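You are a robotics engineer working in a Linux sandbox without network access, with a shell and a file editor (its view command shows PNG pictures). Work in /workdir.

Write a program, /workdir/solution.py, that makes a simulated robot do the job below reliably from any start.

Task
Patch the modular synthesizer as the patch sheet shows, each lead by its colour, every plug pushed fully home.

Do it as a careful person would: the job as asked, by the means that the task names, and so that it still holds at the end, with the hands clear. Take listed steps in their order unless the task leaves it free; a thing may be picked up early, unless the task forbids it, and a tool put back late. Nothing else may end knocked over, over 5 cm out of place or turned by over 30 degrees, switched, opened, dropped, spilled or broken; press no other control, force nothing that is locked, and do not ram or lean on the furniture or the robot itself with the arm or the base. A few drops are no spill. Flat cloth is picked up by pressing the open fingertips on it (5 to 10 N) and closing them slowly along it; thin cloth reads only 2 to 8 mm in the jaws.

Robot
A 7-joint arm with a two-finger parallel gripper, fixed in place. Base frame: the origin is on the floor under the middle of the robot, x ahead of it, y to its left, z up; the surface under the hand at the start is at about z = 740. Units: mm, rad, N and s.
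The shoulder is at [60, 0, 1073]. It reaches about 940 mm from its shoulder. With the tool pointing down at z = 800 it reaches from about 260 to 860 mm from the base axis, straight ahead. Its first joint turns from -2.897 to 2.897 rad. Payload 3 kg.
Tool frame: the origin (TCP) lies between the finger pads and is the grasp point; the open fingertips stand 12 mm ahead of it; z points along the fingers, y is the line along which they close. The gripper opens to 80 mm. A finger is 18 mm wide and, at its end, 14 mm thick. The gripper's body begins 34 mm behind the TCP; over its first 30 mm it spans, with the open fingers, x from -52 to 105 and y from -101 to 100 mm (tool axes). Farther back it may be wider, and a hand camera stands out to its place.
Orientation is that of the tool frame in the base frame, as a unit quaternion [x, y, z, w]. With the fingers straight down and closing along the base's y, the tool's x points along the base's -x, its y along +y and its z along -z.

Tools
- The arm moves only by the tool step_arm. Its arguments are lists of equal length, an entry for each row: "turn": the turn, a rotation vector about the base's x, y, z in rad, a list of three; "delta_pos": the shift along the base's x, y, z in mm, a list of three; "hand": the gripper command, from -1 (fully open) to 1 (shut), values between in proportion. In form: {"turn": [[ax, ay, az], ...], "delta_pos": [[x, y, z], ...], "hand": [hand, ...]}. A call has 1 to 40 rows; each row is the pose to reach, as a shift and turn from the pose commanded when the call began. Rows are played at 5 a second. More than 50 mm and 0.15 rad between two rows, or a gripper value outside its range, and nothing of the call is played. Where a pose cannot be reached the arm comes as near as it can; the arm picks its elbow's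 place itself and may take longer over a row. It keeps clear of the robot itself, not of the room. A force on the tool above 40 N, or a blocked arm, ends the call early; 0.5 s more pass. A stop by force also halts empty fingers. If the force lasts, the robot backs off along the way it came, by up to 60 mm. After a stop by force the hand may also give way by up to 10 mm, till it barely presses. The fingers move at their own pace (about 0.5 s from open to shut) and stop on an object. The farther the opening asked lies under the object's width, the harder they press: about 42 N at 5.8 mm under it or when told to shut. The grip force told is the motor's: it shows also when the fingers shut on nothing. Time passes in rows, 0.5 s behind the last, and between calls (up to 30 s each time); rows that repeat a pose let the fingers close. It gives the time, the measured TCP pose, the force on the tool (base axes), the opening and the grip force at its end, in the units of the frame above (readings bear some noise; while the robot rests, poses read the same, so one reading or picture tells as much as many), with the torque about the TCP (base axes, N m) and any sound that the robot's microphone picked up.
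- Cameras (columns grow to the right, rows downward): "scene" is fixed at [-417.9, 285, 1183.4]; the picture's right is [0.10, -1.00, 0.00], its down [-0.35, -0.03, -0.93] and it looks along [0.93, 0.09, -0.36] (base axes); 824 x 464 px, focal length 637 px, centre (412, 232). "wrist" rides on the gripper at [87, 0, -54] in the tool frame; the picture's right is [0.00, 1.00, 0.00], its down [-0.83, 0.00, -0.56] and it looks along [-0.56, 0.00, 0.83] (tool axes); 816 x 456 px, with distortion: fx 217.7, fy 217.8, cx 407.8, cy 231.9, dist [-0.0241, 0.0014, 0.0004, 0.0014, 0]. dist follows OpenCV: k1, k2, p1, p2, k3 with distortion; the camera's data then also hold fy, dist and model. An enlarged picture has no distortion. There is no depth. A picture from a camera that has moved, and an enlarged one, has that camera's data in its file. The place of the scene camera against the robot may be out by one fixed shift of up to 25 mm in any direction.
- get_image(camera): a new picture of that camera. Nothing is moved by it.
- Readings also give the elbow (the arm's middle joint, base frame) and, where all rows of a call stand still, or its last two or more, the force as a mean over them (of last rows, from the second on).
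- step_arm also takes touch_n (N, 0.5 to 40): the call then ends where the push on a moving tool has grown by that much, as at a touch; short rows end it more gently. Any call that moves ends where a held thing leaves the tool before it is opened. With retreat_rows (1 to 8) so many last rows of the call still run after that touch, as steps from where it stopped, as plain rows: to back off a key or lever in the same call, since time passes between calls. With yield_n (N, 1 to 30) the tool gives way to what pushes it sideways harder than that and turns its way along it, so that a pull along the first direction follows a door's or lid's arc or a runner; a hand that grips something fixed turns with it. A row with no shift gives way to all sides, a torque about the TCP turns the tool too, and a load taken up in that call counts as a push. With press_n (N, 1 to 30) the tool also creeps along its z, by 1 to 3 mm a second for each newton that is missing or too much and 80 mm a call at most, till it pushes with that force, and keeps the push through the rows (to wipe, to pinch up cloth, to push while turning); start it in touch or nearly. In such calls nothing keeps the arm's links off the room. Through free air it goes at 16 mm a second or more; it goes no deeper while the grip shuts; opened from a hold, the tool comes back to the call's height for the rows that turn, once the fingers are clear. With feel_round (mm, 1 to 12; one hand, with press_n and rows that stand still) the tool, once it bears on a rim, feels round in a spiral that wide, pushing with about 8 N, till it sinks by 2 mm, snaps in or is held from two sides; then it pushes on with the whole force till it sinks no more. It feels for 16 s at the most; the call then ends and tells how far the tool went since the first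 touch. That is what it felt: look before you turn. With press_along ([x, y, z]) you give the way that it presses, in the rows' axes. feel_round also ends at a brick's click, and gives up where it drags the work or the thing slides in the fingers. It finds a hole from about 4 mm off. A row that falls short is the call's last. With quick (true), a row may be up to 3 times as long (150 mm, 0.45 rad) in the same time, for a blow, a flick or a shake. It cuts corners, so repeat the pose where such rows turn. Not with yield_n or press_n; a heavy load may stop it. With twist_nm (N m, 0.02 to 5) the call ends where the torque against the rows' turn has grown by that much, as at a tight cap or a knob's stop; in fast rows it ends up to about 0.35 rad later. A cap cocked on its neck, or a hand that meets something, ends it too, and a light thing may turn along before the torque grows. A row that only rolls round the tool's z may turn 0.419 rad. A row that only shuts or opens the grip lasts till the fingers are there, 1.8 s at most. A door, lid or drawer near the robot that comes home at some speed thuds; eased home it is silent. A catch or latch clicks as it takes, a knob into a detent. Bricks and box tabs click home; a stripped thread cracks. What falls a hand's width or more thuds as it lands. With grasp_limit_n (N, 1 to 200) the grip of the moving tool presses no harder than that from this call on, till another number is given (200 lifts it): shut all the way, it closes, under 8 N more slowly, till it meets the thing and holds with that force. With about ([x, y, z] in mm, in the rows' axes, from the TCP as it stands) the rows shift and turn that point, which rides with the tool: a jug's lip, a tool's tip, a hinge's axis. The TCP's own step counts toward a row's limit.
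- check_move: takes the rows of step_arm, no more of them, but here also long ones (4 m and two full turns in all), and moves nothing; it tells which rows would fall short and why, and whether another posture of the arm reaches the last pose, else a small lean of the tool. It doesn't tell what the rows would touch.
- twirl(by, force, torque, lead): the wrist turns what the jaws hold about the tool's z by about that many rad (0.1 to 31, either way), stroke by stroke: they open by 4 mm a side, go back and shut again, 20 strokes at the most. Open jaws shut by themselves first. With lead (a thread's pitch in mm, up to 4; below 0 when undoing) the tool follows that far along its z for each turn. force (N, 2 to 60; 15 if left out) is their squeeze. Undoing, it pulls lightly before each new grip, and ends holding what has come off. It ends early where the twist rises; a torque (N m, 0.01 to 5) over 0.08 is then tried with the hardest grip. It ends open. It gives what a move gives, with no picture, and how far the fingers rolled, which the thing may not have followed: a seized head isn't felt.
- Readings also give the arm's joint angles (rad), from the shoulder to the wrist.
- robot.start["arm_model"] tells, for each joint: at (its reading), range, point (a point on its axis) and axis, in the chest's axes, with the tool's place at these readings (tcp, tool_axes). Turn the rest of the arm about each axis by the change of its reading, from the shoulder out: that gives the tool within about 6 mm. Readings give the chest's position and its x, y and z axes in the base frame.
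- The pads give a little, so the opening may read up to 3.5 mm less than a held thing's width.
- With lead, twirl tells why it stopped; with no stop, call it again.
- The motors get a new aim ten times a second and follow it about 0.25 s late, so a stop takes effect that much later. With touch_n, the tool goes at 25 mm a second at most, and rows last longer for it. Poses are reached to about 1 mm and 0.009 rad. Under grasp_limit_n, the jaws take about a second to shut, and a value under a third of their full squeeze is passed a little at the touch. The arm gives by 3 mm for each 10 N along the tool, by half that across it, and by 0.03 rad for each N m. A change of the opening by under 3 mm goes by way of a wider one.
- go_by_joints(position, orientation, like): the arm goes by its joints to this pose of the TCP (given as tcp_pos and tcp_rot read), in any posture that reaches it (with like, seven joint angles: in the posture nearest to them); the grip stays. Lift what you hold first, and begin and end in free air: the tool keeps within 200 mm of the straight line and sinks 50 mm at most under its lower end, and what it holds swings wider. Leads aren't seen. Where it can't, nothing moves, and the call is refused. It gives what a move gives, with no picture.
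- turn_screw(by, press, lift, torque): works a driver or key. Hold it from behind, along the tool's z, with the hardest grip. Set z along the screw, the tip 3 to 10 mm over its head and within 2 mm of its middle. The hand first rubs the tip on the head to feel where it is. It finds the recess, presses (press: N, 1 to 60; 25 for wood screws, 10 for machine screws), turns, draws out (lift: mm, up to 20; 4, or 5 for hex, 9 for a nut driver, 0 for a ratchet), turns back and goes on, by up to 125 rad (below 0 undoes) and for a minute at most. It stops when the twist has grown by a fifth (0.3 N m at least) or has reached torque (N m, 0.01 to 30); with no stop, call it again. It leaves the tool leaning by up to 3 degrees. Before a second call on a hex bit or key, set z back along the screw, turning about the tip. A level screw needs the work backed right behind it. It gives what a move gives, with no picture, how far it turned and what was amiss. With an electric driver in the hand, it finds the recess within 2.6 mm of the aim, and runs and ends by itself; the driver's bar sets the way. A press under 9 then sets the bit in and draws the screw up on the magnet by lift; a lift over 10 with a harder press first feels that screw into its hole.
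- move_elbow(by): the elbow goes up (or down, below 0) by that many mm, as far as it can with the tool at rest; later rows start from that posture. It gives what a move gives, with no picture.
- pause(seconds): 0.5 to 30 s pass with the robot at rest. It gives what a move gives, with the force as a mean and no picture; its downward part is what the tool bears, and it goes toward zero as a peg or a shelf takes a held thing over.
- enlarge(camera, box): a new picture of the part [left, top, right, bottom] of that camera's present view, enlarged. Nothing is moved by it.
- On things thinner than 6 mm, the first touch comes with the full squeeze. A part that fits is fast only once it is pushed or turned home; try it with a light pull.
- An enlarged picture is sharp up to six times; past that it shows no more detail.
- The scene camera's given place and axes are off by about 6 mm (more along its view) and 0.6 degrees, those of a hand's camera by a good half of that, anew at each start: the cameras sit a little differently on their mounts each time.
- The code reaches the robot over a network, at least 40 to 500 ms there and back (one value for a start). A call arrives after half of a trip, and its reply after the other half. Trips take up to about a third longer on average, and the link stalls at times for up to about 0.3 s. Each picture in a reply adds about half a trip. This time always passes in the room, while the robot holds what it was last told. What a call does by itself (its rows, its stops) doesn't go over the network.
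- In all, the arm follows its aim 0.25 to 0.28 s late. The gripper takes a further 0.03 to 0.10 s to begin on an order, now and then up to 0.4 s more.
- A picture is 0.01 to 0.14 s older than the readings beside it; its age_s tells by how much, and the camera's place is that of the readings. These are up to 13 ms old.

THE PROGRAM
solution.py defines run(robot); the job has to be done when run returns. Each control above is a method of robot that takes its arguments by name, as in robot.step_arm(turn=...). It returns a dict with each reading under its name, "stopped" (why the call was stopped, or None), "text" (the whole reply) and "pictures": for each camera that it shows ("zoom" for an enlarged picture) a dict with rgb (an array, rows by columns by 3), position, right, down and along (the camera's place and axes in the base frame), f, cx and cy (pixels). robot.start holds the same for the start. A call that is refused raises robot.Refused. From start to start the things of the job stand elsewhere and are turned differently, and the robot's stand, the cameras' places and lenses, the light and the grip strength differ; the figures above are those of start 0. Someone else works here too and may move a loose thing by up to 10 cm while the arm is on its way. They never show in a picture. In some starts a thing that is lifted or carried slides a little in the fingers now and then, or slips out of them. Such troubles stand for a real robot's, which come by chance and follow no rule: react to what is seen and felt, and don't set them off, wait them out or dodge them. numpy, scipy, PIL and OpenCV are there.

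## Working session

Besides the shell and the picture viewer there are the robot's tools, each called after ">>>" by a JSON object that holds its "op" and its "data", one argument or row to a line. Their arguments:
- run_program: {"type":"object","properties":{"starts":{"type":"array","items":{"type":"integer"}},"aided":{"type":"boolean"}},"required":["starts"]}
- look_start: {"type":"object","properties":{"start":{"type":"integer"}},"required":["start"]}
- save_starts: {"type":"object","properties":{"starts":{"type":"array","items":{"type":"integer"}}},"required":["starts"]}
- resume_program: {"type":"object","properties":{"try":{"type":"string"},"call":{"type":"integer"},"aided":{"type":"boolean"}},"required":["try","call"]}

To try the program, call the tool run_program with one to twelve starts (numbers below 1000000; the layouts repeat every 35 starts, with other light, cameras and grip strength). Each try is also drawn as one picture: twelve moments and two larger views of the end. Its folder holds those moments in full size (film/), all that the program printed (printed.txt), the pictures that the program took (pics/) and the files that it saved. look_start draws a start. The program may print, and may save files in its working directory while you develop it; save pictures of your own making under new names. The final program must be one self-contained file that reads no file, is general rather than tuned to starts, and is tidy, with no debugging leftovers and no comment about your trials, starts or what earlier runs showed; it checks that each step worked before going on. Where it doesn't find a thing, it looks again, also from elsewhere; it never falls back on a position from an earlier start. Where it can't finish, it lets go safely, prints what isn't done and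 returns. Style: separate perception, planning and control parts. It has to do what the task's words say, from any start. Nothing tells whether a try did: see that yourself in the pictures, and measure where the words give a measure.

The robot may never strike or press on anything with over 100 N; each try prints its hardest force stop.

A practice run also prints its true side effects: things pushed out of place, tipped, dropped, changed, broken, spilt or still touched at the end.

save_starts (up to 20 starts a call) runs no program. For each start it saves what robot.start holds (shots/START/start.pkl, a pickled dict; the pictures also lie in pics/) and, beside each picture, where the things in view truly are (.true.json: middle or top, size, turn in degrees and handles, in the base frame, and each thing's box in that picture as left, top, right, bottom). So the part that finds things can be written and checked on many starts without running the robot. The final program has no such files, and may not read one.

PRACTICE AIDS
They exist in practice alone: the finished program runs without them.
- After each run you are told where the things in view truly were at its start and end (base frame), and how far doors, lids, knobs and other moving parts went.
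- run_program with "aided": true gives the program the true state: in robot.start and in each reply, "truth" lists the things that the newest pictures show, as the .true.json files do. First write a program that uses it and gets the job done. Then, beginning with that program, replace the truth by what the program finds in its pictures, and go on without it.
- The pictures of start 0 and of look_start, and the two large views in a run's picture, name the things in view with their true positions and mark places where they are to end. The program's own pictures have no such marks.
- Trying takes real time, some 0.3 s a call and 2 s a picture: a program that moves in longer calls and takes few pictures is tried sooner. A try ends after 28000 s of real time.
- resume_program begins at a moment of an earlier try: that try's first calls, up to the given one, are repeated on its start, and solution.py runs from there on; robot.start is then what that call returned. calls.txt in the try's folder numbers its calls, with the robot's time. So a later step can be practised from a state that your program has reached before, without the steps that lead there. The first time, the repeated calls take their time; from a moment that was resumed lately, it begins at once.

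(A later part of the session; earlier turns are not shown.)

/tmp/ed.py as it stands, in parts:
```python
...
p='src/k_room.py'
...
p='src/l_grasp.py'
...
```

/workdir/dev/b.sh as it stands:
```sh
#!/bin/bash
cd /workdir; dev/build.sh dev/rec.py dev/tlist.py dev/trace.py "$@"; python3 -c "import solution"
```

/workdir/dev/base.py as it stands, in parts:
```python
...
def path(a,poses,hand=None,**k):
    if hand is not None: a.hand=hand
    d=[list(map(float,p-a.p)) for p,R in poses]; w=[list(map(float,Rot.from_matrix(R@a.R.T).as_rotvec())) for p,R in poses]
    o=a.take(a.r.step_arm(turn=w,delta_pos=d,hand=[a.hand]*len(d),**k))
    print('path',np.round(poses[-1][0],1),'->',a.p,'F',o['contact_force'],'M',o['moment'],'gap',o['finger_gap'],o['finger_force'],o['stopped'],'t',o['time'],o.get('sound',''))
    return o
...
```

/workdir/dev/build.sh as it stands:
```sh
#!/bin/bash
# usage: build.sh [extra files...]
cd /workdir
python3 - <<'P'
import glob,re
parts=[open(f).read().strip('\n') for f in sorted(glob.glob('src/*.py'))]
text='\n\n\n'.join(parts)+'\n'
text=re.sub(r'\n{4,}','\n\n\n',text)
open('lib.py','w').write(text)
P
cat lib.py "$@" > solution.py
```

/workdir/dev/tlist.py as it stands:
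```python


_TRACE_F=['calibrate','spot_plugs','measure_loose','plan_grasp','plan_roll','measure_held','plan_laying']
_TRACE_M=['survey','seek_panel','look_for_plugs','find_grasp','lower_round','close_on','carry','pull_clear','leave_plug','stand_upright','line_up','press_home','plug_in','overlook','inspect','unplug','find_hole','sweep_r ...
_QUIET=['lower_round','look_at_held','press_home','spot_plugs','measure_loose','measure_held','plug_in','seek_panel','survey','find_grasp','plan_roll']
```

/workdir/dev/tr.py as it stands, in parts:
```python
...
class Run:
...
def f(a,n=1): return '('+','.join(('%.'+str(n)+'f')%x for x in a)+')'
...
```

>>> {"op": "run_program", "data": {
  "starts": [134,49,46,58,53,33],
  "aided": true
}}

```text
start 134: the program ran to its end; ended at 133 s after 87 calls; force stops 0; side effects: orange patch b is still touched; picture: runs/037_start134/film.png
truly, at the start (base frame, mm): blue patch lead middle [732.0, 163.0, 743.0]; blue patch plug middle [620.0, 188.0, 745.0], turned -89.0 degrees; blue patch plug middle [624.0, 118.0, 746.0], turned -77.0 degrees; red patch lead middle [604.0, 137.0, 742.0]; red patch plug middle [512.0, 203.0, 745.0], turned -113.0 degrees; red patch plug middle [494.0, 161.0, 745.0], turned -114.0 degrees; green patch lead middle [432.0, -51.0, 742.0]; green patch plug middle [441.0, 143.0, 745.0], turned 174.0 degrees; green patch plug middle [422.0, -245.0, 745.0], turned 174.0 degrees; orange patch lead middle [554.0, -288.0, 742.0]; orange patch plug middle [444.0, -315.0, 745.0], turned -64.0 degrees; orange patch plug middle [464.0, -356.0, 745.0], turned -65.0 degrees; purple patch lead middle [546.0, -465.0, 742.0]; purple patch plug middle [447.0, -411.0, 745.0], turned -107.0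 degrees; purple patch plug middle [433.0, -455.0, 745.0], turned -107.0 degrees; modular synthesizer middle [596.0, -98.0, 768.0], turned -85.0 degrees
truly, at the end (base frame, mm): blue patch lead middle [732.0, 163.0, 743.0]; blue patch plug middle [620.0, 188.0, 745.0], turned -89.0 degrees; blue patch plug middle [624.0, 118.0, 746.0], turned -77.0 degrees; red patch lead middle [604.0, 137.0, 742.0]; red patch plug middle [512.0, 203.0, 745.0], turned -113.0 degrees; red patch plug middle [494.0, 161.0, 746.0], turned -114.0 degrees; green patch lead middle [431.0, -50.0, 742.0]; green patch plug middle [441.0, 143.0, 746.0], turned 174.0 degrees; green patch plug middle [403.0, -237.0, 746.0], turned 160.0 degrees; orange patch lead middle [517.0, -13.0, 851.0]; orange patch plug middle [452.0, -140.0, 747.0], turned 172.0 degrees; orange patch plug middle [500.0, 64.0, 987.0], turned -87.0 degrees; purple patch lead middle [545.0, -464.0, 742.0]; purple patch plug middle [442.0, -415.0, 746.0], turned -102.0 degrees; purple patch plug middle [433.0, -455.0, 745.0], turned -107.0 degrees; modular synthesizer middle [590.0, -96.0, 768.0], turned -88.0 degrees
                                                                                                                                                                                                                                                                                                                                                                                                                                                                                                                                                                                                                                                                                                                                                                                                                                                                                                                                                                                                                                                                                                                                                                                                                                                          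                                                                                                                                                                                                                                                                                                                                                                                                                                                                                                                                                                                                                                                                                                                                                                                                                                                                                                                                                                                                                                                                                                                                                                                                                                                                                                                        
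RESULT 0 t 133.1

start 49: the program ran to its end; ended at 109 s after 61 calls; force stops 0; side effects: red patch a is still touched; picture: runs/037_start49/film.png
truly, at the start (base frame, mm): blue patch lead middle [266.0, 557.0, 742.0]; blue patch plug middle [179.0, 485.0, 745.0], turned -39.0 degrees; blue patch plug middle [215.0, 456.0, 745.0], turned -38.0 degrees; red patch lead middle [402.0, 522.0, 742.0]; red patch plug middle [293.0, 511.0, 745.0], turned -69.0 degrees; red patch plug middle [295.0, 482.0, 745.0], turned -80.0 degrees; green patch lead middle [453.0, 226.0, 742.0]; green patch plug middle [314.0, 361.0, 745.0], turned -137.0 degrees; green patch plug middle [592.0, 91.0, 745.0], turned -137.0 degrees; orange patch lead middle [775.0, 287.0, 742.0]; orange patch plug middle [727.0, 195.0, 745.0], turned -50.0 degrees; purple patch lead middle [823.0, 125.0, 742.0]; purple patch plug middle [710.0, 118.0, 745.0], turned -75.0 degrees; purple patch plug middle [722.0, 74.0, 745.0], turned -75.0 degrees; modular synthesizer middle [517.0, 362.0, 768.0], turned -42.0 degrees; address label middle [214.0, 706.0, 815.0], turned -45.0 degrees
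truly, at the end (base frame, mm): blue patch lead middle [266.0, 557.0, 742.0]; blue patch plug middle [179.0, 485.0, 745.0], turned -39.0 degrees; blue patch plug middle [215.0, 456.0, 745.0], turned -38.0 degrees; red patch lead middle [613.0, 320.0, 854.0]; red patch plug middle [589.0, 190.0, 983.0], turned -41.0 degrees; red patch plug middle [542.0, 436.0, 747.0], turned 46.0 degrees; green patch lead middle [453.0, 226.0, 742.0]; green patch plug middle [314.0, 361.0, 745.0], turned -137.0 degrees; green patch plug middle [592.0, 91.0, 745.0], turned -137.0 degrees; orange patch lead middle [775.0, 287.0, 742.0]; orange patch plug middle [697.0, 230.0, 745.0], turned -50.0 degrees; orange patch plug middle [727.0, 195.0, 745.0], turned -50.0 degrees; purple patch lead middle [823.0, 125.0, 742.0]; purple patch plug middle [710.0, 118.0, 745.0], turned -75.0 degrees; purple patch plug middle [722.0, 74.0, 745.0], turned -75.0 degrees; modular synthesizer middle [513.0, 361.0, 768.0], turned -40.0 degrees
                                                                                                                                                                                                                                                                                                                                                                                                                                                                                                                                                                                                                                                                                                                                                                                                                                                                                                                                                                                                                                                                                                                                                                                                                                                                                                                                                                                                                            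                                                                                                                                                                                                                                                                                                                                                                                                                                                                                                                                                                                                                                                                                                                                                                                                                                                                                                                                                                                                                                                                                                                                                      
RESULT 0 t 108.7

start 46: the program ran to its end; ended at 124 s after 68 calls; force stops 0; side effects: red patch a is still touched; picture: runs/037_start46/film.png
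truly, at the start (base frame, mm): blue patch lead middle [188.0, 631.0, 742.0]; blue patch plug middle [99.0, 556.0, 745.0], turned -26.0 degrees; blue patch plug middle [140.0, 535.0, 745.0], turned -26.0 degrees; red patch lead middle [343.0, 526.0, 742.0]; red patch plug middle [230.0, 517.0, 745.0], turned -74.0 degrees; red patch plug middle [243.0, 473.0, 745.0], turned -74.0 degrees; green patch lead middle [304.0, 271.0, 742.0]; green patch plug middle [165.0, 405.0, 745.0], turned -137.0 degrees; green patch plug middle [444.0, 136.0, 745.0], turned -137.0 degrees; orange patch lead middle [666.0, 256.0, 742.0]; orange patch plug middle [604.0, 201.0, 745.0], turned -21.0 degrees; orange patch plug middle [647.0, 185.0, 745.0], turned -21.0 degrees; purple patch lead middle [780.0, 126.0, 742.0]; purple patch plug middle [670.0, 100.0, 745.0], turned -65.0 degrees; purple patch plug middle [689.0, 58.0, 745.0], turned -65.0 degrees; modular synthesizer middle [434.0, 357.0, 768.0], turned -44.0 degrees
truly, at the end (base frame, mm): blue patch lead middle [188.0, 631.0, 742.0]; blue patch plug middle [99.0, 556.0, 745.0], turned -26.0 degrees; blue patch plug middle [140.0, 535.0, 745.0], turned -26.0 degrees; red patch lead middle [529.0, 303.0, 854.0]; red patch plug middle [499.0, 177.0, 985.0], turned -43.0 degrees; red patch plug middle [457.0, 420.0, 746.0], turned 39.0 degrees; green patch lead middle [304.0, 271.0, 742.0]; green patch plug middle [165.0, 405.0, 745.0], turned -137.0 degrees; green patch plug middle [444.0, 136.0, 745.0], turned -137.0 degrees; orange patch lead middle [666.0, 256.0, 742.0]; orange patch plug middle [604.0, 201.0, 745.0], turned -21.0 degrees; orange patch plug middle [647.0, 185.0, 746.0], turned -21.0 degrees;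 purple patch lead middle [780.0, 126.0, 742.0]; purple patch plug middle [670.0, 100.0, 745.0], turned -65.0 degrees; purple patch plug middle [689.0, 58.0, 745.0], turned -65.0 degrees; modular synthesizer middle [413.0, 345.0, 768.0], turned -35.0 degrees
                                                                                                                                                                                                                                                                                                                                                                                                                                                                                                                                                                                                                                                                                                                                                                                                                                                                                                                                                                                                                                                                                                                                                                                                                                                                                                                                                                                                                                                                                                                                                                                                                                                                                                                                                                                                                                                                                                                                                                                                                                                                                                                                                                                                                             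                                                                                                                                                                                                                                                                                                                                                     
RESULT 0 t 123.5

start 58: the program crashed; ended at 33 s after 25 calls; force stops 0; side effects: none; picture: runs/037_start58/film.png
truly, at the start (base frame, mm): blue patch lead middle [226.0, 473.0, 742.0]; blue patch plug middle [113.0, 469.0, 745.0], turned -76.0 degrees; blue patch plug middle [123.0, 424.0, 745.0], turned -76.0 degrees; red patch lead middle [309.0, 405.0, 742.0]; red patch plug middle [208.0, 352.0, 745.0], turned -51.0 degrees; red patch plug middle [237.0, 317.0, 745.0], turned -51.0 degrees; green patch lead middle [326.0, 124.0, 742.0]; green patch plug middle [193.0, 264.0, 745.0], turned -140.0 degrees; green patch plug middle [460.0, -17.0, 745.0], turned -140.0 degrees; orange patch lead middle [626.0, 102.0, 742.0]; orange patch plug middle [552.0, 16.0, 745.0], turned -29.0 degrees; orange patch plug middle [592.0, -6.0, 745.0], turned -29.0 degrees; purple patch lead middle [638.0, 11.0, 742.0]; purple patch plug middle [560.0, -74.0, 745.0], turned -26.0 degrees; purple patch plug middle [602.0, -94.0, 745.0], turned -26.0 degrees; modular synthesizer middle [457.0, 234.0, 768.0], turned -49.0 degrees
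truly, at the end (base frame, mm): blue patch lead middle [226.0, 473.0, 742.0]; blue patch plug middle [113.0, 469.0, 745.0], turned -76.0 degrees; blue patch plug middle [123.0, 424.0, 745.0], turned -76.0 degrees; red patch lead middle [309.0, 405.0, 742.0]; red patch plug middle [208.0, 352.0, 745.0], turned -51.0 degrees; red patch plug middle [237.0, 317.0, 745.0], turned -51.0 degrees; green patch lead middle [326.0, 124.0, 742.0]; green patch plug middle [193.0, 264.0, 745.0], turned -140.0 degrees; orange patch lead middle [626.0, 102.0, 742.0]; orange patch plug middle [592.0, -6.0, 745.0], turned -29.0 degrees; purple patch lead middle [638.0, 11.0, 742.0]; patch sheet middle [663.0, 385.0, 873.0], turned -44.0 degrees; modular synthesizer middle [457.0, 234.0, 768.0], turned -49.0 degrees
                                                                                                                                                                                                                                                                                                                                                                                                                                                                                                                                                                                                                                                                                                                                                                                                                                                                                                                                                                                                                                                                                                                                                                                                                                                                                                                                                                                                                                                                                                                                                                                                                                                   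                                                                                                                                                                                                                                                                                       
RESULT 0 t 33.0
Traceback (most recent call last):
  File "solution.py", line 2079, in run
    try: _run(robot)
         ~~~~^^^^^^^
  File "solution.py", line 2100, in _run
    J.pick_up(g,plug,views); print('X picked',J.lead,fmt(P.into(plug.middle)),len(plugs),syn()); side=np.sign(P.into(plug.middle)[0])
              ^
UnboundLocalError: cannot access local variable 'g' where it is not associated with a value

start 53: the program ran to its end; ended at 123 s after 70 calls; force stops 0; side effects: red patch a is still touched; picture: runs/037_start53/film.png
truly, at the start (base frame, mm): blue patch lead middle [262.0, 502.0, 742.0]; blue patch plug middle [167.0, 450.0, 745.0], turned -59.0 degrees; blue patch plug middle [191.0, 411.0, 745.0], turned -59.0 degrees; red patch lead middle [362.0, 448.0, 742.0]; red patch plug middle [249.0, 448.0, 746.0], turned -78.0 degrees; red patch plug middle [258.0, 403.0, 745.0], turned -78.0 degrees; green patch lead middle [400.0, 107.0, 742.0]; green patch plug middle [264.0, 245.0, 745.0], turned -138.0 degrees; green patch plug middle [536.0, -31.0, 745.0], turned -138.0 degrees; orange patch lead middle [794.0, 176.0, 742.0]; orange patch plug middle [687.0, 139.0, 745.0], turned -59.0 degrees; orange patch plug middle [710.0, 100.0, 745.0], turned -59.0 degrees; purple patch lead middle [709.0, 15.0, 742.0]; purple patch plug middle [630.0, -67.0, 745.0], turned -32.0 degrees; purple patch plug middle [669.0, -91.0, 745.0], turned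 -32.0 degrees; modular synthesizer middle [476.0, 273.0, 768.0], turned -38.0 degrees
truly, at the end (base frame, mm): blue patch lead middle [262.0, 501.0, 742.0]; blue patch plug middle [167.0, 450.0, 746.0], turned -59.0 degrees; blue patch plug middle [189.0, 411.0, 746.0], turned -59.0 degrees; red patch lead middle [603.0, 219.0, 852.0]; red patch plug middle [558.0, 102.0, 981.0], turned -38.0 degrees; red patch plug middle [543.0, 318.0, 746.0], turned 44.0 degrees; green patch lead middle [400.0, 107.0, 742.0]; green patch plug middle [264.0, 245.0, 745.0], turned -138.0 degrees; green patch plug middle [536.0, -31.0, 745.0], turned -138.0 degrees; orange patch lead middle [794.0, 176.0, 742.0]; orange patch plug middle [687.0, 139.0, 745.0], turned -59.0 degrees; orange patch plug middle [710.0, 100.0, 745.0], turned -59.0 degrees; purple patch lead middle [709.0, 15.0, 742.0]; purple patch plug middle [630.0, -67.0, 745.0], turned -32.0 degrees; purple patch plug middle [669.0, -91.0, 745.0], turned -32.0 degrees; modular synthesizer middle [476.0, 273.0, 768.0], turned -38.0 degrees
                                                                                                                                                                                                                                                                                                                                                                                                                                                                                                                                                                                                                                                                                                                                                                                                                                                                                                                                                                                                                                                                                                                                                                                                                                                                                                                                    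                                                                                                                                                                                                                                                                                                                                                                                                                                                                                                                                                                                                                                                                                                                                                                                                                                                                                                                                                                                                                                                                                                                                                                                                                                              
RESULT 0 t 123.0

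start 33: the program ran to its end; ended at 113 s after 60 calls; force stops 0; side effects: red patch a is still touched; picture: runs/037_start33/film.png
truly, at the start (base frame, mm): blue patch lead middle [364.0, 487.0, 742.0]; blue patch plug middle [266.0, 430.0, 745.0], turned -48.0 degrees; blue patch plug middle [296.0, 396.0, 745.0], turned -48.0 degrees; red patch lead middle [521.0, 472.0, 742.0]; red patch plug middle [408.0, 459.0, 745.0], turned -72.0 degrees; red patch plug middle [423.0, 416.0, 745.0], turned -72.0 degrees; green patch lead middle [471.0, 180.0, 742.0]; green patch plug middle [327.0, 311.0, 745.0], turned -136.0 degrees; green patch plug middle [614.0, 49.0, 745.0], turned -136.0 degrees; orange patch lead middle [871.0, 193.0, 761.0]; orange patch plug middle [824.0, 135.0, 745.0], turned -25.0 degrees; orange patch plug middle [865.0, 111.0, 745.0], turned -29.0 degrees; purple patch lead middle [809.0, 130.0, 744.0]; purple patch plug middle [733.0, 47.0, 745.0], turned -31.0 degrees; purple patch plug middle [772.0, 23.0, 745.0], turned -31.0 degrees; address label middle [320.0, 600.0, 815.0], turned -45.0 degrees
truly, at the end (base frame, mm): blue patch lead middle [364.0, 487.0, 742.0]; blue patch plug middle [266.0, 430.0, 745.0], turned -48.0 degrees; blue patch plug middle [296.0, 396.0, 745.0], turned -48.0 degrees; red patch lead middle [759.0, 237.0, 862.0]; red patch plug middle [707.0, 119.0, 984.0], turned -42.0 degrees; red patch plug middle [702.0, 339.0, 747.0], turned 30.0 degrees; green patch lead middle [471.0, 180.0, 742.0]; green patch plug middle [327.0, 311.0, 745.0], turned -136.0 degrees; green patch plug middle [614.0, 49.0, 745.0], turned -136.0 degrees; orange patch lead middle [871.0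, 193.0, 761.0]; orange patch plug middle [824.0, 135.0, 745.0], turned -25.0 degrees; orange patch plug middle [865.0, 111.0, 745.0], turned -29.0 degrees; purple patch lead middle [809.0, 130.0, 744.0]; purple patch plug middle [733.0, 47.0, 745.0], turned -31.0 degrees; purple patch plug middle [772.0, 23.0, 745.0], turned -31.0 degrees; modular synthesizer middle [637.0, 294.0, 768.0], turned -42.0 degrees
                                                                                                                                                                                                                                                                                                                                                                                                                                                                                                                                                                                                                                                                                                                                                                                                                                                                                                                                                                                                                                                                                                                                                                                                                                                                                                                                                                                                                                                                                                                                                                                                                                                                                                                                                                                                                                                                                                                                                                                                                                                                  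                                                                                                                                                                                                                                                                                                                                                                                                                                                                                                                
RESULT 0 t 112.5
```

```bash
cd /workdir && for d in runs/037_*; do echo $d; grep "^X" $d/printed.txt | cut -c1-220; done
```

```text
runs/037_start134
X picked orange [246.4,-150.2,-46.6] 2 [('[1.1,-0.1]', -85.0)]
X taut [242.,-138.7,44.2] [-1.6,3.,-2.5] at [181.1,-23.] plan ['[301.5,-38.7,0.]', '[375.,-48.1,27.9]']
X   F 1 0 1 1 1 1 2 1 1 2 5 5 5 6 5
X taut [372.3,-48.8,123.7] [-4.9,-0.1,-4.8] at [192.1,-50.9] plan ['[289.1,-248.4,0.]', '[355.8,-368.,25.2]']
X   F 0 1 0 1 1 3 4 6 8 7 7 9 9 9 9 0 1 1 1 1 0 1
X FREE
X end [('[-1.4,-5.9]', -88.0)] [83, 109]
runs/037_start33
X picked red [-279.,-27.3,-46.6] 2 []
X taut [-205.9,-27.3,171.8] [1.1,2.6,-5.4] at [-159.3,81.1] plan ['[-365.,148.9,29.2]', '[-433.7,176.9,59.1]']
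X   F 1 1 1 1 1 1 2 1 2 1 2 1 1 2 5 7 1 1 1 1 1
X FREE
X end [('[-0.4,0.1]', -42.0)] [91, 78]
runs/037_start46
X picked red [-257.1,-21.9,-46.6] 2 []
X taut [-153.8,-27.1,182.4] [0.1,2.4,-4.9] at [-149.7,88.9] plan ['[-357.7,121.5,77.7]', '[-468.4,151.6,158.]']
X   F 1 0 1 1 2 3 5 8 9 8 7 9 8 6 9 8 5 1 1 1 1 2
X FREE
X end [('[-7.3,-23.2]', -35.0)] [95, 90]
runs/037_start49
X picked red [-265.1,-34.8,-46.6] 2 [('[0.4,0.6]', -42.0)]
X taut [-259.6,-25.,127.4] [2.2,2.1,-3.9] at [-157.3,73.2] plan ['[-322.9,131.7,56.8]', '[-413.9,168.8,125.7]']
X   F 0 1 1 1 1 1 1 0 1 4 5 7 9 0 5 6 7 6 1 1 1 1
X FREE
X end [('[-1.9,-2.8]', -40.0)] [106, 82]
runs/037_start53
X picked red [-285.5,-2.4,-46.6] 2 []
X taut [-151.1,-15.4,193.6] [-0.4,2.3,-5.1] at [-170.8,93.6] plan ['[-345.3,165.9,81.4]', '[-445.4,221.8,161.7]']
X   F 1 2 1 1 0 2 5 7 7 5 1 0 1 1 1 1 1 1 2 0 0 0
X FREE
X end [('[-0.6,0.4]', -38.0)] [95, 86]
runs/037_start58
```

```bash
cd /workdir && python3 - <<'E'
import sys; sys.path.insert(0,'dev')
from tr import *
for n,a,b in (('033_start134',56,86),('033_start137',398,418)):
    r=Run(n)
    for t in r.T:
        if t['name']=='measure_loose' and a<=t['n1']<=b and r.L[t['n1']-1][0]=='enlarge':
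            i=t['n1']-1; p=t['res']
            tr=[(x['centre'],x['tilt']) for x in r.L[i][2].get('truth',[]) if t['lead']+' patch plug' in x['name']]
            print(n,i,f(p.middle,0),f(p.axis,2),'%.2f'%p.support,tr)
E
```

```text
033_start134 62 (620,111,754) (-0.46,-0.71,-0.54) 0.72 [([596.0, 52.0, 803.0], 1), ([618.0, 108.0, 754.0], 59)]
033_start134 64 (620,111,754) (-0.46,-0.71,-0.54) 0.54 [([596.0, 52.0, 803.0], 1), ([621.0, 112.0, 746.0], 89)]
033_start134 72 (627,114,746) (-0.21,-0.98,-0.00) 0.68 [([596.0, 52.0, 803.0], 1), ([626.0, 110.0, 746.0], 90)]
033_start134 74 (627,114,746) (-0.21,-0.98,0.00) 0.46 [([596.0, 52.0, 803.0], 1), ([631.0, 109.0, 746.0], 89)]
033_start134 81 (633,112,746) (-0.02,-1.00,0.00) 0.82 [([596.0, 52.0, 803.0], 1), ([633.0, 110.0, 745.0], 90)]
033_start134 83 (633,112,746) (-0.03,-1.00,0.00) 0.65 [([596.0, 52.0, 803.0], 1), ([633.0, 110.0, 746.0], 89)]
033_start137 405 (403,-317,749) (-0.95,-0.22,-0.23) 0.92 [([401.0, -318.0, 748.0], 75), ([511.0, -221.0, 803.0], 1)]
033_start137 407 (403,-317,749) (-0.95,-0.22,-0.23) 0.70 [([401.0, -316.0, 746.0], 90), ([511.0, -221.0, 803.0], 1)]
033_start137 414 (404,-315,746) (-0.89,-0.46,0.01) 0.86 [([401.0, -316.0, 746.0], 90), ([511.0, -221.0, 803.0], 1)]
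033_start137 416 (404,-315,746) (-0.89,-0.46,0.00) 0.88 [([401.0, -317.0, 746.0], 90), ([511.0, -221.0, 803.0], 1)]
```

```bash
cd /workdir && dev/b.sh && python3 dev/unused.py && cp -r src dev/src_1745
```

```text
1998 lines; longest 143 ; >130: 18
```

>>> {"op": "run_program", "data": {
  "starts": [169,107,108,112,120,131],
  "aided": true
}}

```text
start 169: the program ran to its end; ended at 1002 s after 415 calls; force stops 1, the hardest at 40 N; side effects: none; picture: runs/038_start169/film.png
truly, at the start (base frame, mm): blue patch lead middle [732.0, 163.0, 743.0]; blue patch plug middle [620.0, 188.0, 745.0], turned -89.0 degrees; blue patch plug middle [624.0, 118.0, 746.0], turned -77.0 degrees; red patch lead middle [604.0, 137.0, 742.0]; red patch plug middle [512.0, 203.0, 745.0], turned -113.0 degrees; red patch plug middle [494.0, 161.0, 745.0], turned -114.0 degrees; green patch lead middle [432.0, -51.0, 742.0]; green patch plug middle [441.0, 143.0, 745.0], turned 174.0 degrees; green patch plug middle [422.0, -245.0, 745.0], turned 174.0 degrees; orange patch lead middle [554.0, -288.0, 742.0]; orange patch plug middle [444.0, -315.0, 745.0], turned -64.0 degrees; orange patch plug middle [464.0, -356.0, 745.0], turned -65.0 degrees; purple patch lead middle [546.0, -465.0, 742.0]; purple patch plug middle [447.0, -411.0, 745.0], turned -107.0 degrees; purple patch plug middle [433.0, -455.0, 745.0], turned -107.0 degrees; modular synthesizer middle [596.0, -98.0, 768.0], turned -85.0 degrees
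truly, at the end (base frame, mm): blue patch lead middle [561.0, 11.0, 815.0]; blue patch plug middle [596.0, 53.0, 803.0], turned 131.0 degrees; blue patch plug middle [598.0, -12.0, 803.0], turned -41.0 degrees; red patch lead middle [611.0, -9.0, 827.0]; red patch plug middle [542.0, -14.0, 803.0], turned 8.0 degrees; red patch plug middle [600.0, -78.0, 803.0], turned 124.0 degrees; green patch lead middle [584.0, -22.0, 846.0]; green patch plug middle [569.0, 19.0, 803.0], turned 59.0 degrees; green patch plug middle [603.0, -144.0, 805.0], turned 110.0 degrees; orange patch lead middle [551.0, -120.0, 863.0]; orange patch plug middle [544.0, -80.0, 803.0], turned 136.0 degrees; orange patch plug middle [605.0, -210.0, 803.0], turned 169.0 degrees; purple patch lead middle [614.0, -181.0, 855.0]; purple patch plug middle [547.0, -146.0, 803.0], turned 101.0 degrees; purple patch plug middle [578.0, -245.0, 803.0], turned -143.0 degrees; modular synthesizer middle [589.0, -96.0, 768.0], turned -88.0 degrees
                                                                                                                                                                                                                                                                                                                                                                                                                                                                                                                                                                                                                                                                                                                                                                                                                                                                                                                                                                                                                                                                                                                                                                                                                                                                                                                                                                                                                           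                                                                                                                                                                                                                                                                                                                                                                                                                                                                                                                                                                                                                                                                                                                                                                                                                                                                                                                                                                                                                                                                                                                                                     
RESULT 10 t 1001.7

start 107: the program ran to its end; ended at 1061 s after 454 calls; force stops 0; side effects: none; picture: runs/038_start107/film.png
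truly, at the start (base frame, mm): blue patch lead middle [295.0, 656.0, 742.0]; blue patch plug middle [218.0, 570.0, 745.0], turned -22.0 degrees; blue patch plug middle [260.0, 552.0, 745.0], turned -22.0 degrees; red patch lead middle [436.0, 629.0, 742.0]; red patch plug middle [351.0, 557.0, 745.0], turned -41.0 degrees; red patch plug middle [385.0, 527.0, 745.0], turned -41.0 degrees; green patch lead middle [445.0, 244.0, 742.0]; green patch plug middle [294.0, 366.0, 745.0], turned -132.0 degrees; green patch plug middle [595.0, 122.0, 745.0], turned -132.0 degrees; orange patch lead middle [751.0, 281.0, 742.0]; orange patch plug middle [662.0, 207.0, 745.0], turned -32.0 degrees; orange patch plug middle [702.0, 183.0, 745.0], turned -32.0 degrees; purple patch lead middle [773.0, 190.0, 742.0]; purple patch plug middle [727.0, 86.0, 745.0], turned -12.0 degrees; purple patch plug middle [772.0, 76.0, 745.0], turned -12.0 degrees; modular synthesizer middle [536.0, 380.0, 768.0], turned -49.0 degrees
truly, at the end (base frame, mm): blue patch lead middle [485.0, 535.0, 821.0]; blue patch plug middle [490.0, 451.0, 803.0], turned 14.0 degrees; blue patch plug middle [446.0, 500.0, 803.0], turned 26.0 degrees; red patch lead middle [482.0, 449.0, 827.0]; red patch plug middle [448.0, 414.0, 803.0], turned 167.0 degrees; red patch plug middle [534.0, 401.0, 803.0], turned 53.0 degrees; green patch lead middle [546.0, 407.0, 822.0]; green patch plug middle [448.0, 456.0, 803.0], turned 4.0 degrees; green patch plug middle [577.0, 352.0, 803.0], turned 143.0 degrees; orange patch lead middle [532.0, 299.0, 825.0]; orange patch plug middle [491.0, 364.0, 803.0], turned 158.0 degrees; orange patch plug middle [621.0, 302.0, 803.0], turned 121.0 degrees; purple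 patch lead middle [614.0, 333.0, 842.0]; purple patch plug middle [622.0, 258.0, 803.0], turned -58.0 degrees; purple patch plug middle [535.0, 315.0, 803.0], turned -93.0 degrees; modular synthesizer middle [536.0, 380.0, 768.0], turned -49.0 degrees
                                                                                                                                                                                                                                                                                                                                                                                                                                                                                                                                                                                                                                                                                                                                                                                                                                                                                                                                                                                                                                                                                                                                                                                                                                                                                                                                                                                                                                                                                                                                                                                                                                                                                                                                                                                                                                                                                                                                                                                                                                                                                                                                                                                                                                   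                                                                                                                                                                                                                                                                                                                                             
RESULT 10 t 1061.1

start 108: the program ran to its end; ended at 958 s after 410 calls; force stops 1, the hardest at 40 N; side effects: none; picture: runs/038_start108/film.png
truly, at the start (base frame, mm): blue patch lead middle [317.0, 403.0, 743.0]; blue patch plug middle [214.0, 384.0, 745.0], turned -61.0 degrees; blue patch plug middle [220.0, 331.0, 745.0], turned -64.0 degrees; red patch lead middle [407.0, 447.0, 742.0]; red patch plug middle [304.0, 401.0, 745.0], turned -52.0 degrees; red patch plug middle [328.0, 365.0, 745.0], turned -58.0 degrees; green patch lead middle [433.0, 77.0, 742.0]; green patch plug middle [304.0, 221.0, 745.0], turned -141.0 degrees; green patch plug middle [562.0, -68.0, 745.0], turned -141.0 degrees; orange patch lead middle [785.0, 158.0, 742.0]; orange patch plug middle [723.0, 95.0, 745.0], turned -25.0 degrees; orange patch plug middle [765.0, 75.0, 745.0], turned -25.0 degrees; purple patch lead middle [851.0, 3.0, 742.0]; purple patch plug middle [740.0, -17.0, 745.0], turned -68.0 degrees; purple patch plug middle [757.0, -60.0, 745.0], turned -68.0 degrees; modular synthesizer middle [505.0, 226.0, 768.0], turned -48.0 degrees
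truly, at the end (base frame, mm): blue patch lead middle [402.0, 278.0, 812.0]; blue patch plug middle [413.0, 345.0, 803.0], turned -171.0 degrees; blue patch plug middle [458.0, 296.0, 803.0], turned -149.0 degrees; red patch lead middle [454.0, 290.0, 819.0]; red patch plug middle [416.0, 258.0, 803.0], turned 169.0 degrees; red patch plug middle [502.0, 247.0, 803.0], turned 47.0 degrees; green patch lead middle [429.0, 245.0, 825.0]; green patch plug middle [546.0, 198.0, 803.0], turned 125.0 degrees; green patch plug middle [416.0, 301.0, 803.0], turned -11.0 degrees; orange patch lead middle [516.0, 199.0, 843.0]; orange patch plug middle [460.0, 209.0, 803.0], turned -146.0 degrees; orange patch plug middle [590.0, 149.0, 803.0], turned -147.0 degrees; purple patch lead middle [586.0, 177.0, 861.0]; purple patch plug middle [593.0, 105.0, 803.0], turned -83.0 degrees; purple patch plug middle [505.0, 160.0, 803.0], turned -93.0 degrees; modular synthesizer middle [505.0, 226.0, 768.0], turned -48.0 degrees
                                                                                                                                                                                                                                                                                                                                                                                                                                                                                                                                                                                                                                                                                                                                                                                                                                                                                                                                                                                                                                                                                                                                                                                                                                                                                                                                                                                                                        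                                                                                                                                                                                                                                                                                                                                                                                                                                                                                                                                                                                                                                                                                                                                                                                                                                                                                                                                                                                                                                                                                                                                                         
RESULT 10 t 958.2

start 112: the program ran to its end; ended at 1236 s after 464 calls; force stops 0; side effects: none; picture: runs/038_start112/film.png
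truly, at the start (base frame, mm): blue patch lead middle [273.0, 430.0, 742.0]; blue patch plug middle [193.0, 349.0, 745.0], turned -33.0 degrees; blue patch plug middle [232.0, 324.0, 745.0], turned -33.0 degrees; red patch lead middle [445.0, 500.0, 742.0]; red patch plug middle [351.0, 437.0, 745.0], turned -45.0 degrees; red patch plug middle [383.0, 405.0, 745.0], turned -45.0 degrees; green patch lead middle [410.0, 231.0, 742.0]; green patch plug middle [294.0, 386.0, 746.0], turned -152.0 degrees; green patch plug middle [526.0, 76.0, 745.0], turned -146.0 degrees; purple patch lead middle [813.0, -90.0, 742.0]; purple patch plug middle [701.0, -83.0, 745.0], turned -85.0 degrees; purple patch plug middle [705.0, -129.0, 745.0], turned -85.0 degrees
truly, at the end (base frame, mm): blue patch lead middle [513.0, 398.0, 837.0]; blue patch plug middle [456.0, 373.0, 803.0], turned 43.0 degrees; blue patch plug middle [497.0, 321.0, 803.0], turned 116.0 degrees; red patch lead middle [460.0, 314.0, 822.0]; red patch plug middle [453.0, 286.0, 803.0], turned 166.0 degrees; red patch plug middle [538.0, 269.0, 803.0], turned 101.0 degrees; green patch lead middle [467.0, 270.0, 827.0]; green patch plug middle [455.0, 329.0, 803.0], turned 166.0 degrees; green patch plug middle [578.0, 218.0, 803.0], turned 51.0 degrees; orange patch lead middle [531.0, 189.0, 820.0]; orange patch plug middle [493.0, 235.0, 803.0], turned 172.0 degrees; orange patch plug middle [619.0, 166.0, 803.0], turned 122.0 degrees; purple patch lead middle [618.0, 192.0, 834.0]; purple patch plug middle [618.0, 121.0, 803.0], turned -61.0 degrees; purple patch plug middle [534.0, 183.0, 803.0], turned -100.0 degrees; modular synthesizer middle [539.0, 249.0, 768.0], turned -52.0 degrees
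                                                                                                                                                                                                                                                                                                                                                                                                                                                                                                                                                                                                                                                                                                                                                                                                                                                                                                                                                                                                                                                                                                                                                                                                                                                                                                                                                                                                                                                                                                                                                                                                                                                                                                                                                                                                                                                                                                                                                                                                                                                                                                                                                                                                                                                                                                                                                                                                                                                                                                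                                                                                
RESULT 10 t 1235.4

start 120: the program ran to its end; ended at 1019 s after 438 calls; force stops 1, the hardest at 40 N; side effects: none; picture: runs/038_start120/film.png
truly, at the start (base frame, mm): blue patch lead middle [288.0, 422.0, 742.0]; blue patch plug middle [185.0, 386.0, 745.0], turned -66.0 degrees; blue patch plug middle [203.0, 344.0, 745.0], turned -66.0 degrees; red patch lead middle [442.0, 509.0, 742.0]; red patch plug middle [361.0, 441.0, 745.0], turned -51.0 degrees; red patch plug middle [390.0, 405.0, 745.0], turned -51.0 degrees; green patch lead middle [388.0, 174.0, 742.0]; green patch plug middle [260.0, 320.0, 745.0], turned -142.0 degrees; green patch plug middle [515.0, 28.0, 745.0], turned -142.0 degrees; orange patch plug middle [745.0, 91.0, 745.0], turned -30.0 degrees; purple patch lead middle [769.0, 22.0, 742.0]; purple patch plug middle [672.0, -35.0, 745.0], turned -48.0 degrees; purple patch plug middle [703.0, -69.0, 745.0], turned -48.0 degrees; address label middle [214.0, 564.0, 815.0], turned -45.0 degrees; label feeder middle [232.0, 583.0, 777.0], turned -45.0 degrees; grommet box middle [461.0, 656.0, 755.0], turned -39.0 degrees
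truly, at the end (base frame, mm): blue patch lead middle [492.0, 391.0, 829.0]; blue patch plug middle [481.0, 318.0, 803.0], turned -108.0 degrees; blue patch plug middle [433.0, 363.0, 803.0], turned 51.0 degrees; red patch lead middle [451.0, 238.0, 807.0]; red patch plug middle [443.0, 277.0, 803.0], turned 157.0 degrees; red patch plug middle [529.0, 273.0, 803.0], turned 57.0 degrees; green patch lead middle [478.0, 295.0, 856.0]; green patch plug middle [439.0, 319.0, 803.0], turned -11.0 degrees; green patch plug middle [578.0, 228.0, 803.0], turned 129.0 degrees; orange patch lead middle [541.0, 176.0, 819.0]; orange patch plug middle [491.0, 232.0, 803.0], turned 162.0 degrees; orange patch plug middle [626.0, 183.0, 803.0], turned 125.0 degrees; purple patch lead middle [610.0, 210.0, 828.0]; purple patch plug middle [539.0, 187.0, 803.0], turned 128.0 degrees; purple patch plug middle [632.0, 139.0, 803.0], turned -53.0 degrees; modular synthesizer middle [534.0, 252.0, 768.0], turned -43.0 degrees
                                                                                                                                                                                                                                                                                                                                                                                                                                                                                                                                                                                                                                                                                                                                                                                                                                                                                                                                                                                                                                                                                                                                                                                                                                                                                                                                                                                                                            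                                                                                                                                                                                                                                                                                                                                                                                                                                                                                                                                                                                                                                                                                                                                                                                                                                                                                                                                                                                                                                                                                                                                                    
RESULT 10 t 1018.8

start 131: the program ran to its end; ended at 1754 s after 697 calls; force stops 0; side effects: none; picture: runs/038_start131/film.png
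truly, at the start (base frame, mm): blue patch lead middle [345.0, 527.0, 742.0]; blue patch plug middle [246.0, 472.0, 745.0], turned -49.0 degrees; blue patch plug middle [276.0, 437.0, 745.0], turned -50.0 degrees; red patch lead middle [393.0, 482.0, 742.0]; red patch plug middle [305.0, 412.0, 745.0], turned -41.0 degrees; red patch plug middle [339.0, 381.0, 745.0], turned -41.0 degrees; green patch lead middle [370.0, 176.0, 742.0]; green patch plug middle [246.0, 326.0, 745.0], turned -144.0 degrees; green patch plug middle [493.0, 26.0, 745.0], turned -144.0 degrees; orange patch lead middle [636.0, 72.0, 742.0]; orange patch plug middle [565.0, -16.0, 745.0], turned -27.0 degrees; orange patch plug middle [605.0, -37.0, 745.0], turned -28.0 degrees; purple patch lead middle [862.0, 127.0, 742.0]; purple patch plug middle [791.0, 39.0, 745.0], turned -27.0 degrees; purple patch plug middle [831.0, 18.0, 745.0], turned -27.0 degrees; address label middle [214.0, 564.0, 815.0], turned -45.0 degrees
truly, at the end (base frame, mm): blue patch lead middle [374.0, 340.0, 809.0]; blue patch plug middle [451.0, 332.0, 803.0], turned -52.0 degrees; blue patch plug middle [399.0, 372.0, 804.0], turned 141.0 degrees; red patch lead middle [482.0, 304.0, 816.0]; red patch plug middle [417.0, 288.0, 803.0], turned -42.0 degrees; red patch plug middle [503.0, 292.0, 803.0], turned 140.0 degrees; green patch lead middle [458.0, 244.0, 815.0]; green patch plug middle [556.0, 252.0, 803.0], turned -119.0 degrees; green patch plug middle [409.0, 329.0, 803.0], turned -89.0 degrees; orange patch lead middle [551.0, 272.0, 835.0]; orange patch plug middle [470.0, 248.0, 803.0], turned 152.0 degrees; orange patch plug middle [608.0, 212.0, 803.0], turned -118.0 degrees; purple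 patch lead middle [599.0, 239.0, 837.0]; purple patch plug middle [618.0, 169.0, 803.0], turned -47.0 degrees; purple patch plug middle [522.0, 207.0, 803.0], turned -82.0 degrees; modular synthesizer middle [510.0, 272.0, 768.0], turned -37.0 degrees
                                                                                                                                                                                                                                                                                                                                                                                                                                                                                                                                                                                                                                                                                                                                                                                                                                                                                                                                                                                                                                                                                                                                                                                                                                                                                                                                                                                                                                                                                                                                                                                                                                                                                                                                                                                                                                                                                                                                                                                                                                                                                                                                                                                                                                   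                                                                                                                                                                                                                                                                                                                                             
RESULT 10 t 1753.7
```

```bash
cd /workdir && ls && wc -l src/*.py && ls tries 2>/dev/null | tail -12
```

```text
dev
lib.py
pics
runs
shots
solution.py
src
start0
v
   166 src/a_geom.py
    92 src/b_view.py
   131 src/c_panel.py
    47 src/c_sheet.py
   291 src/d_plug.py
    72 src/e_room.py
   153 src/k_room.py
   228 src/l_grasp.py
   113 src/p_arm.py
    28 src/p_eye.py
   226 src/q_scout.py
   450 src/r_job.py
  1997 total
```

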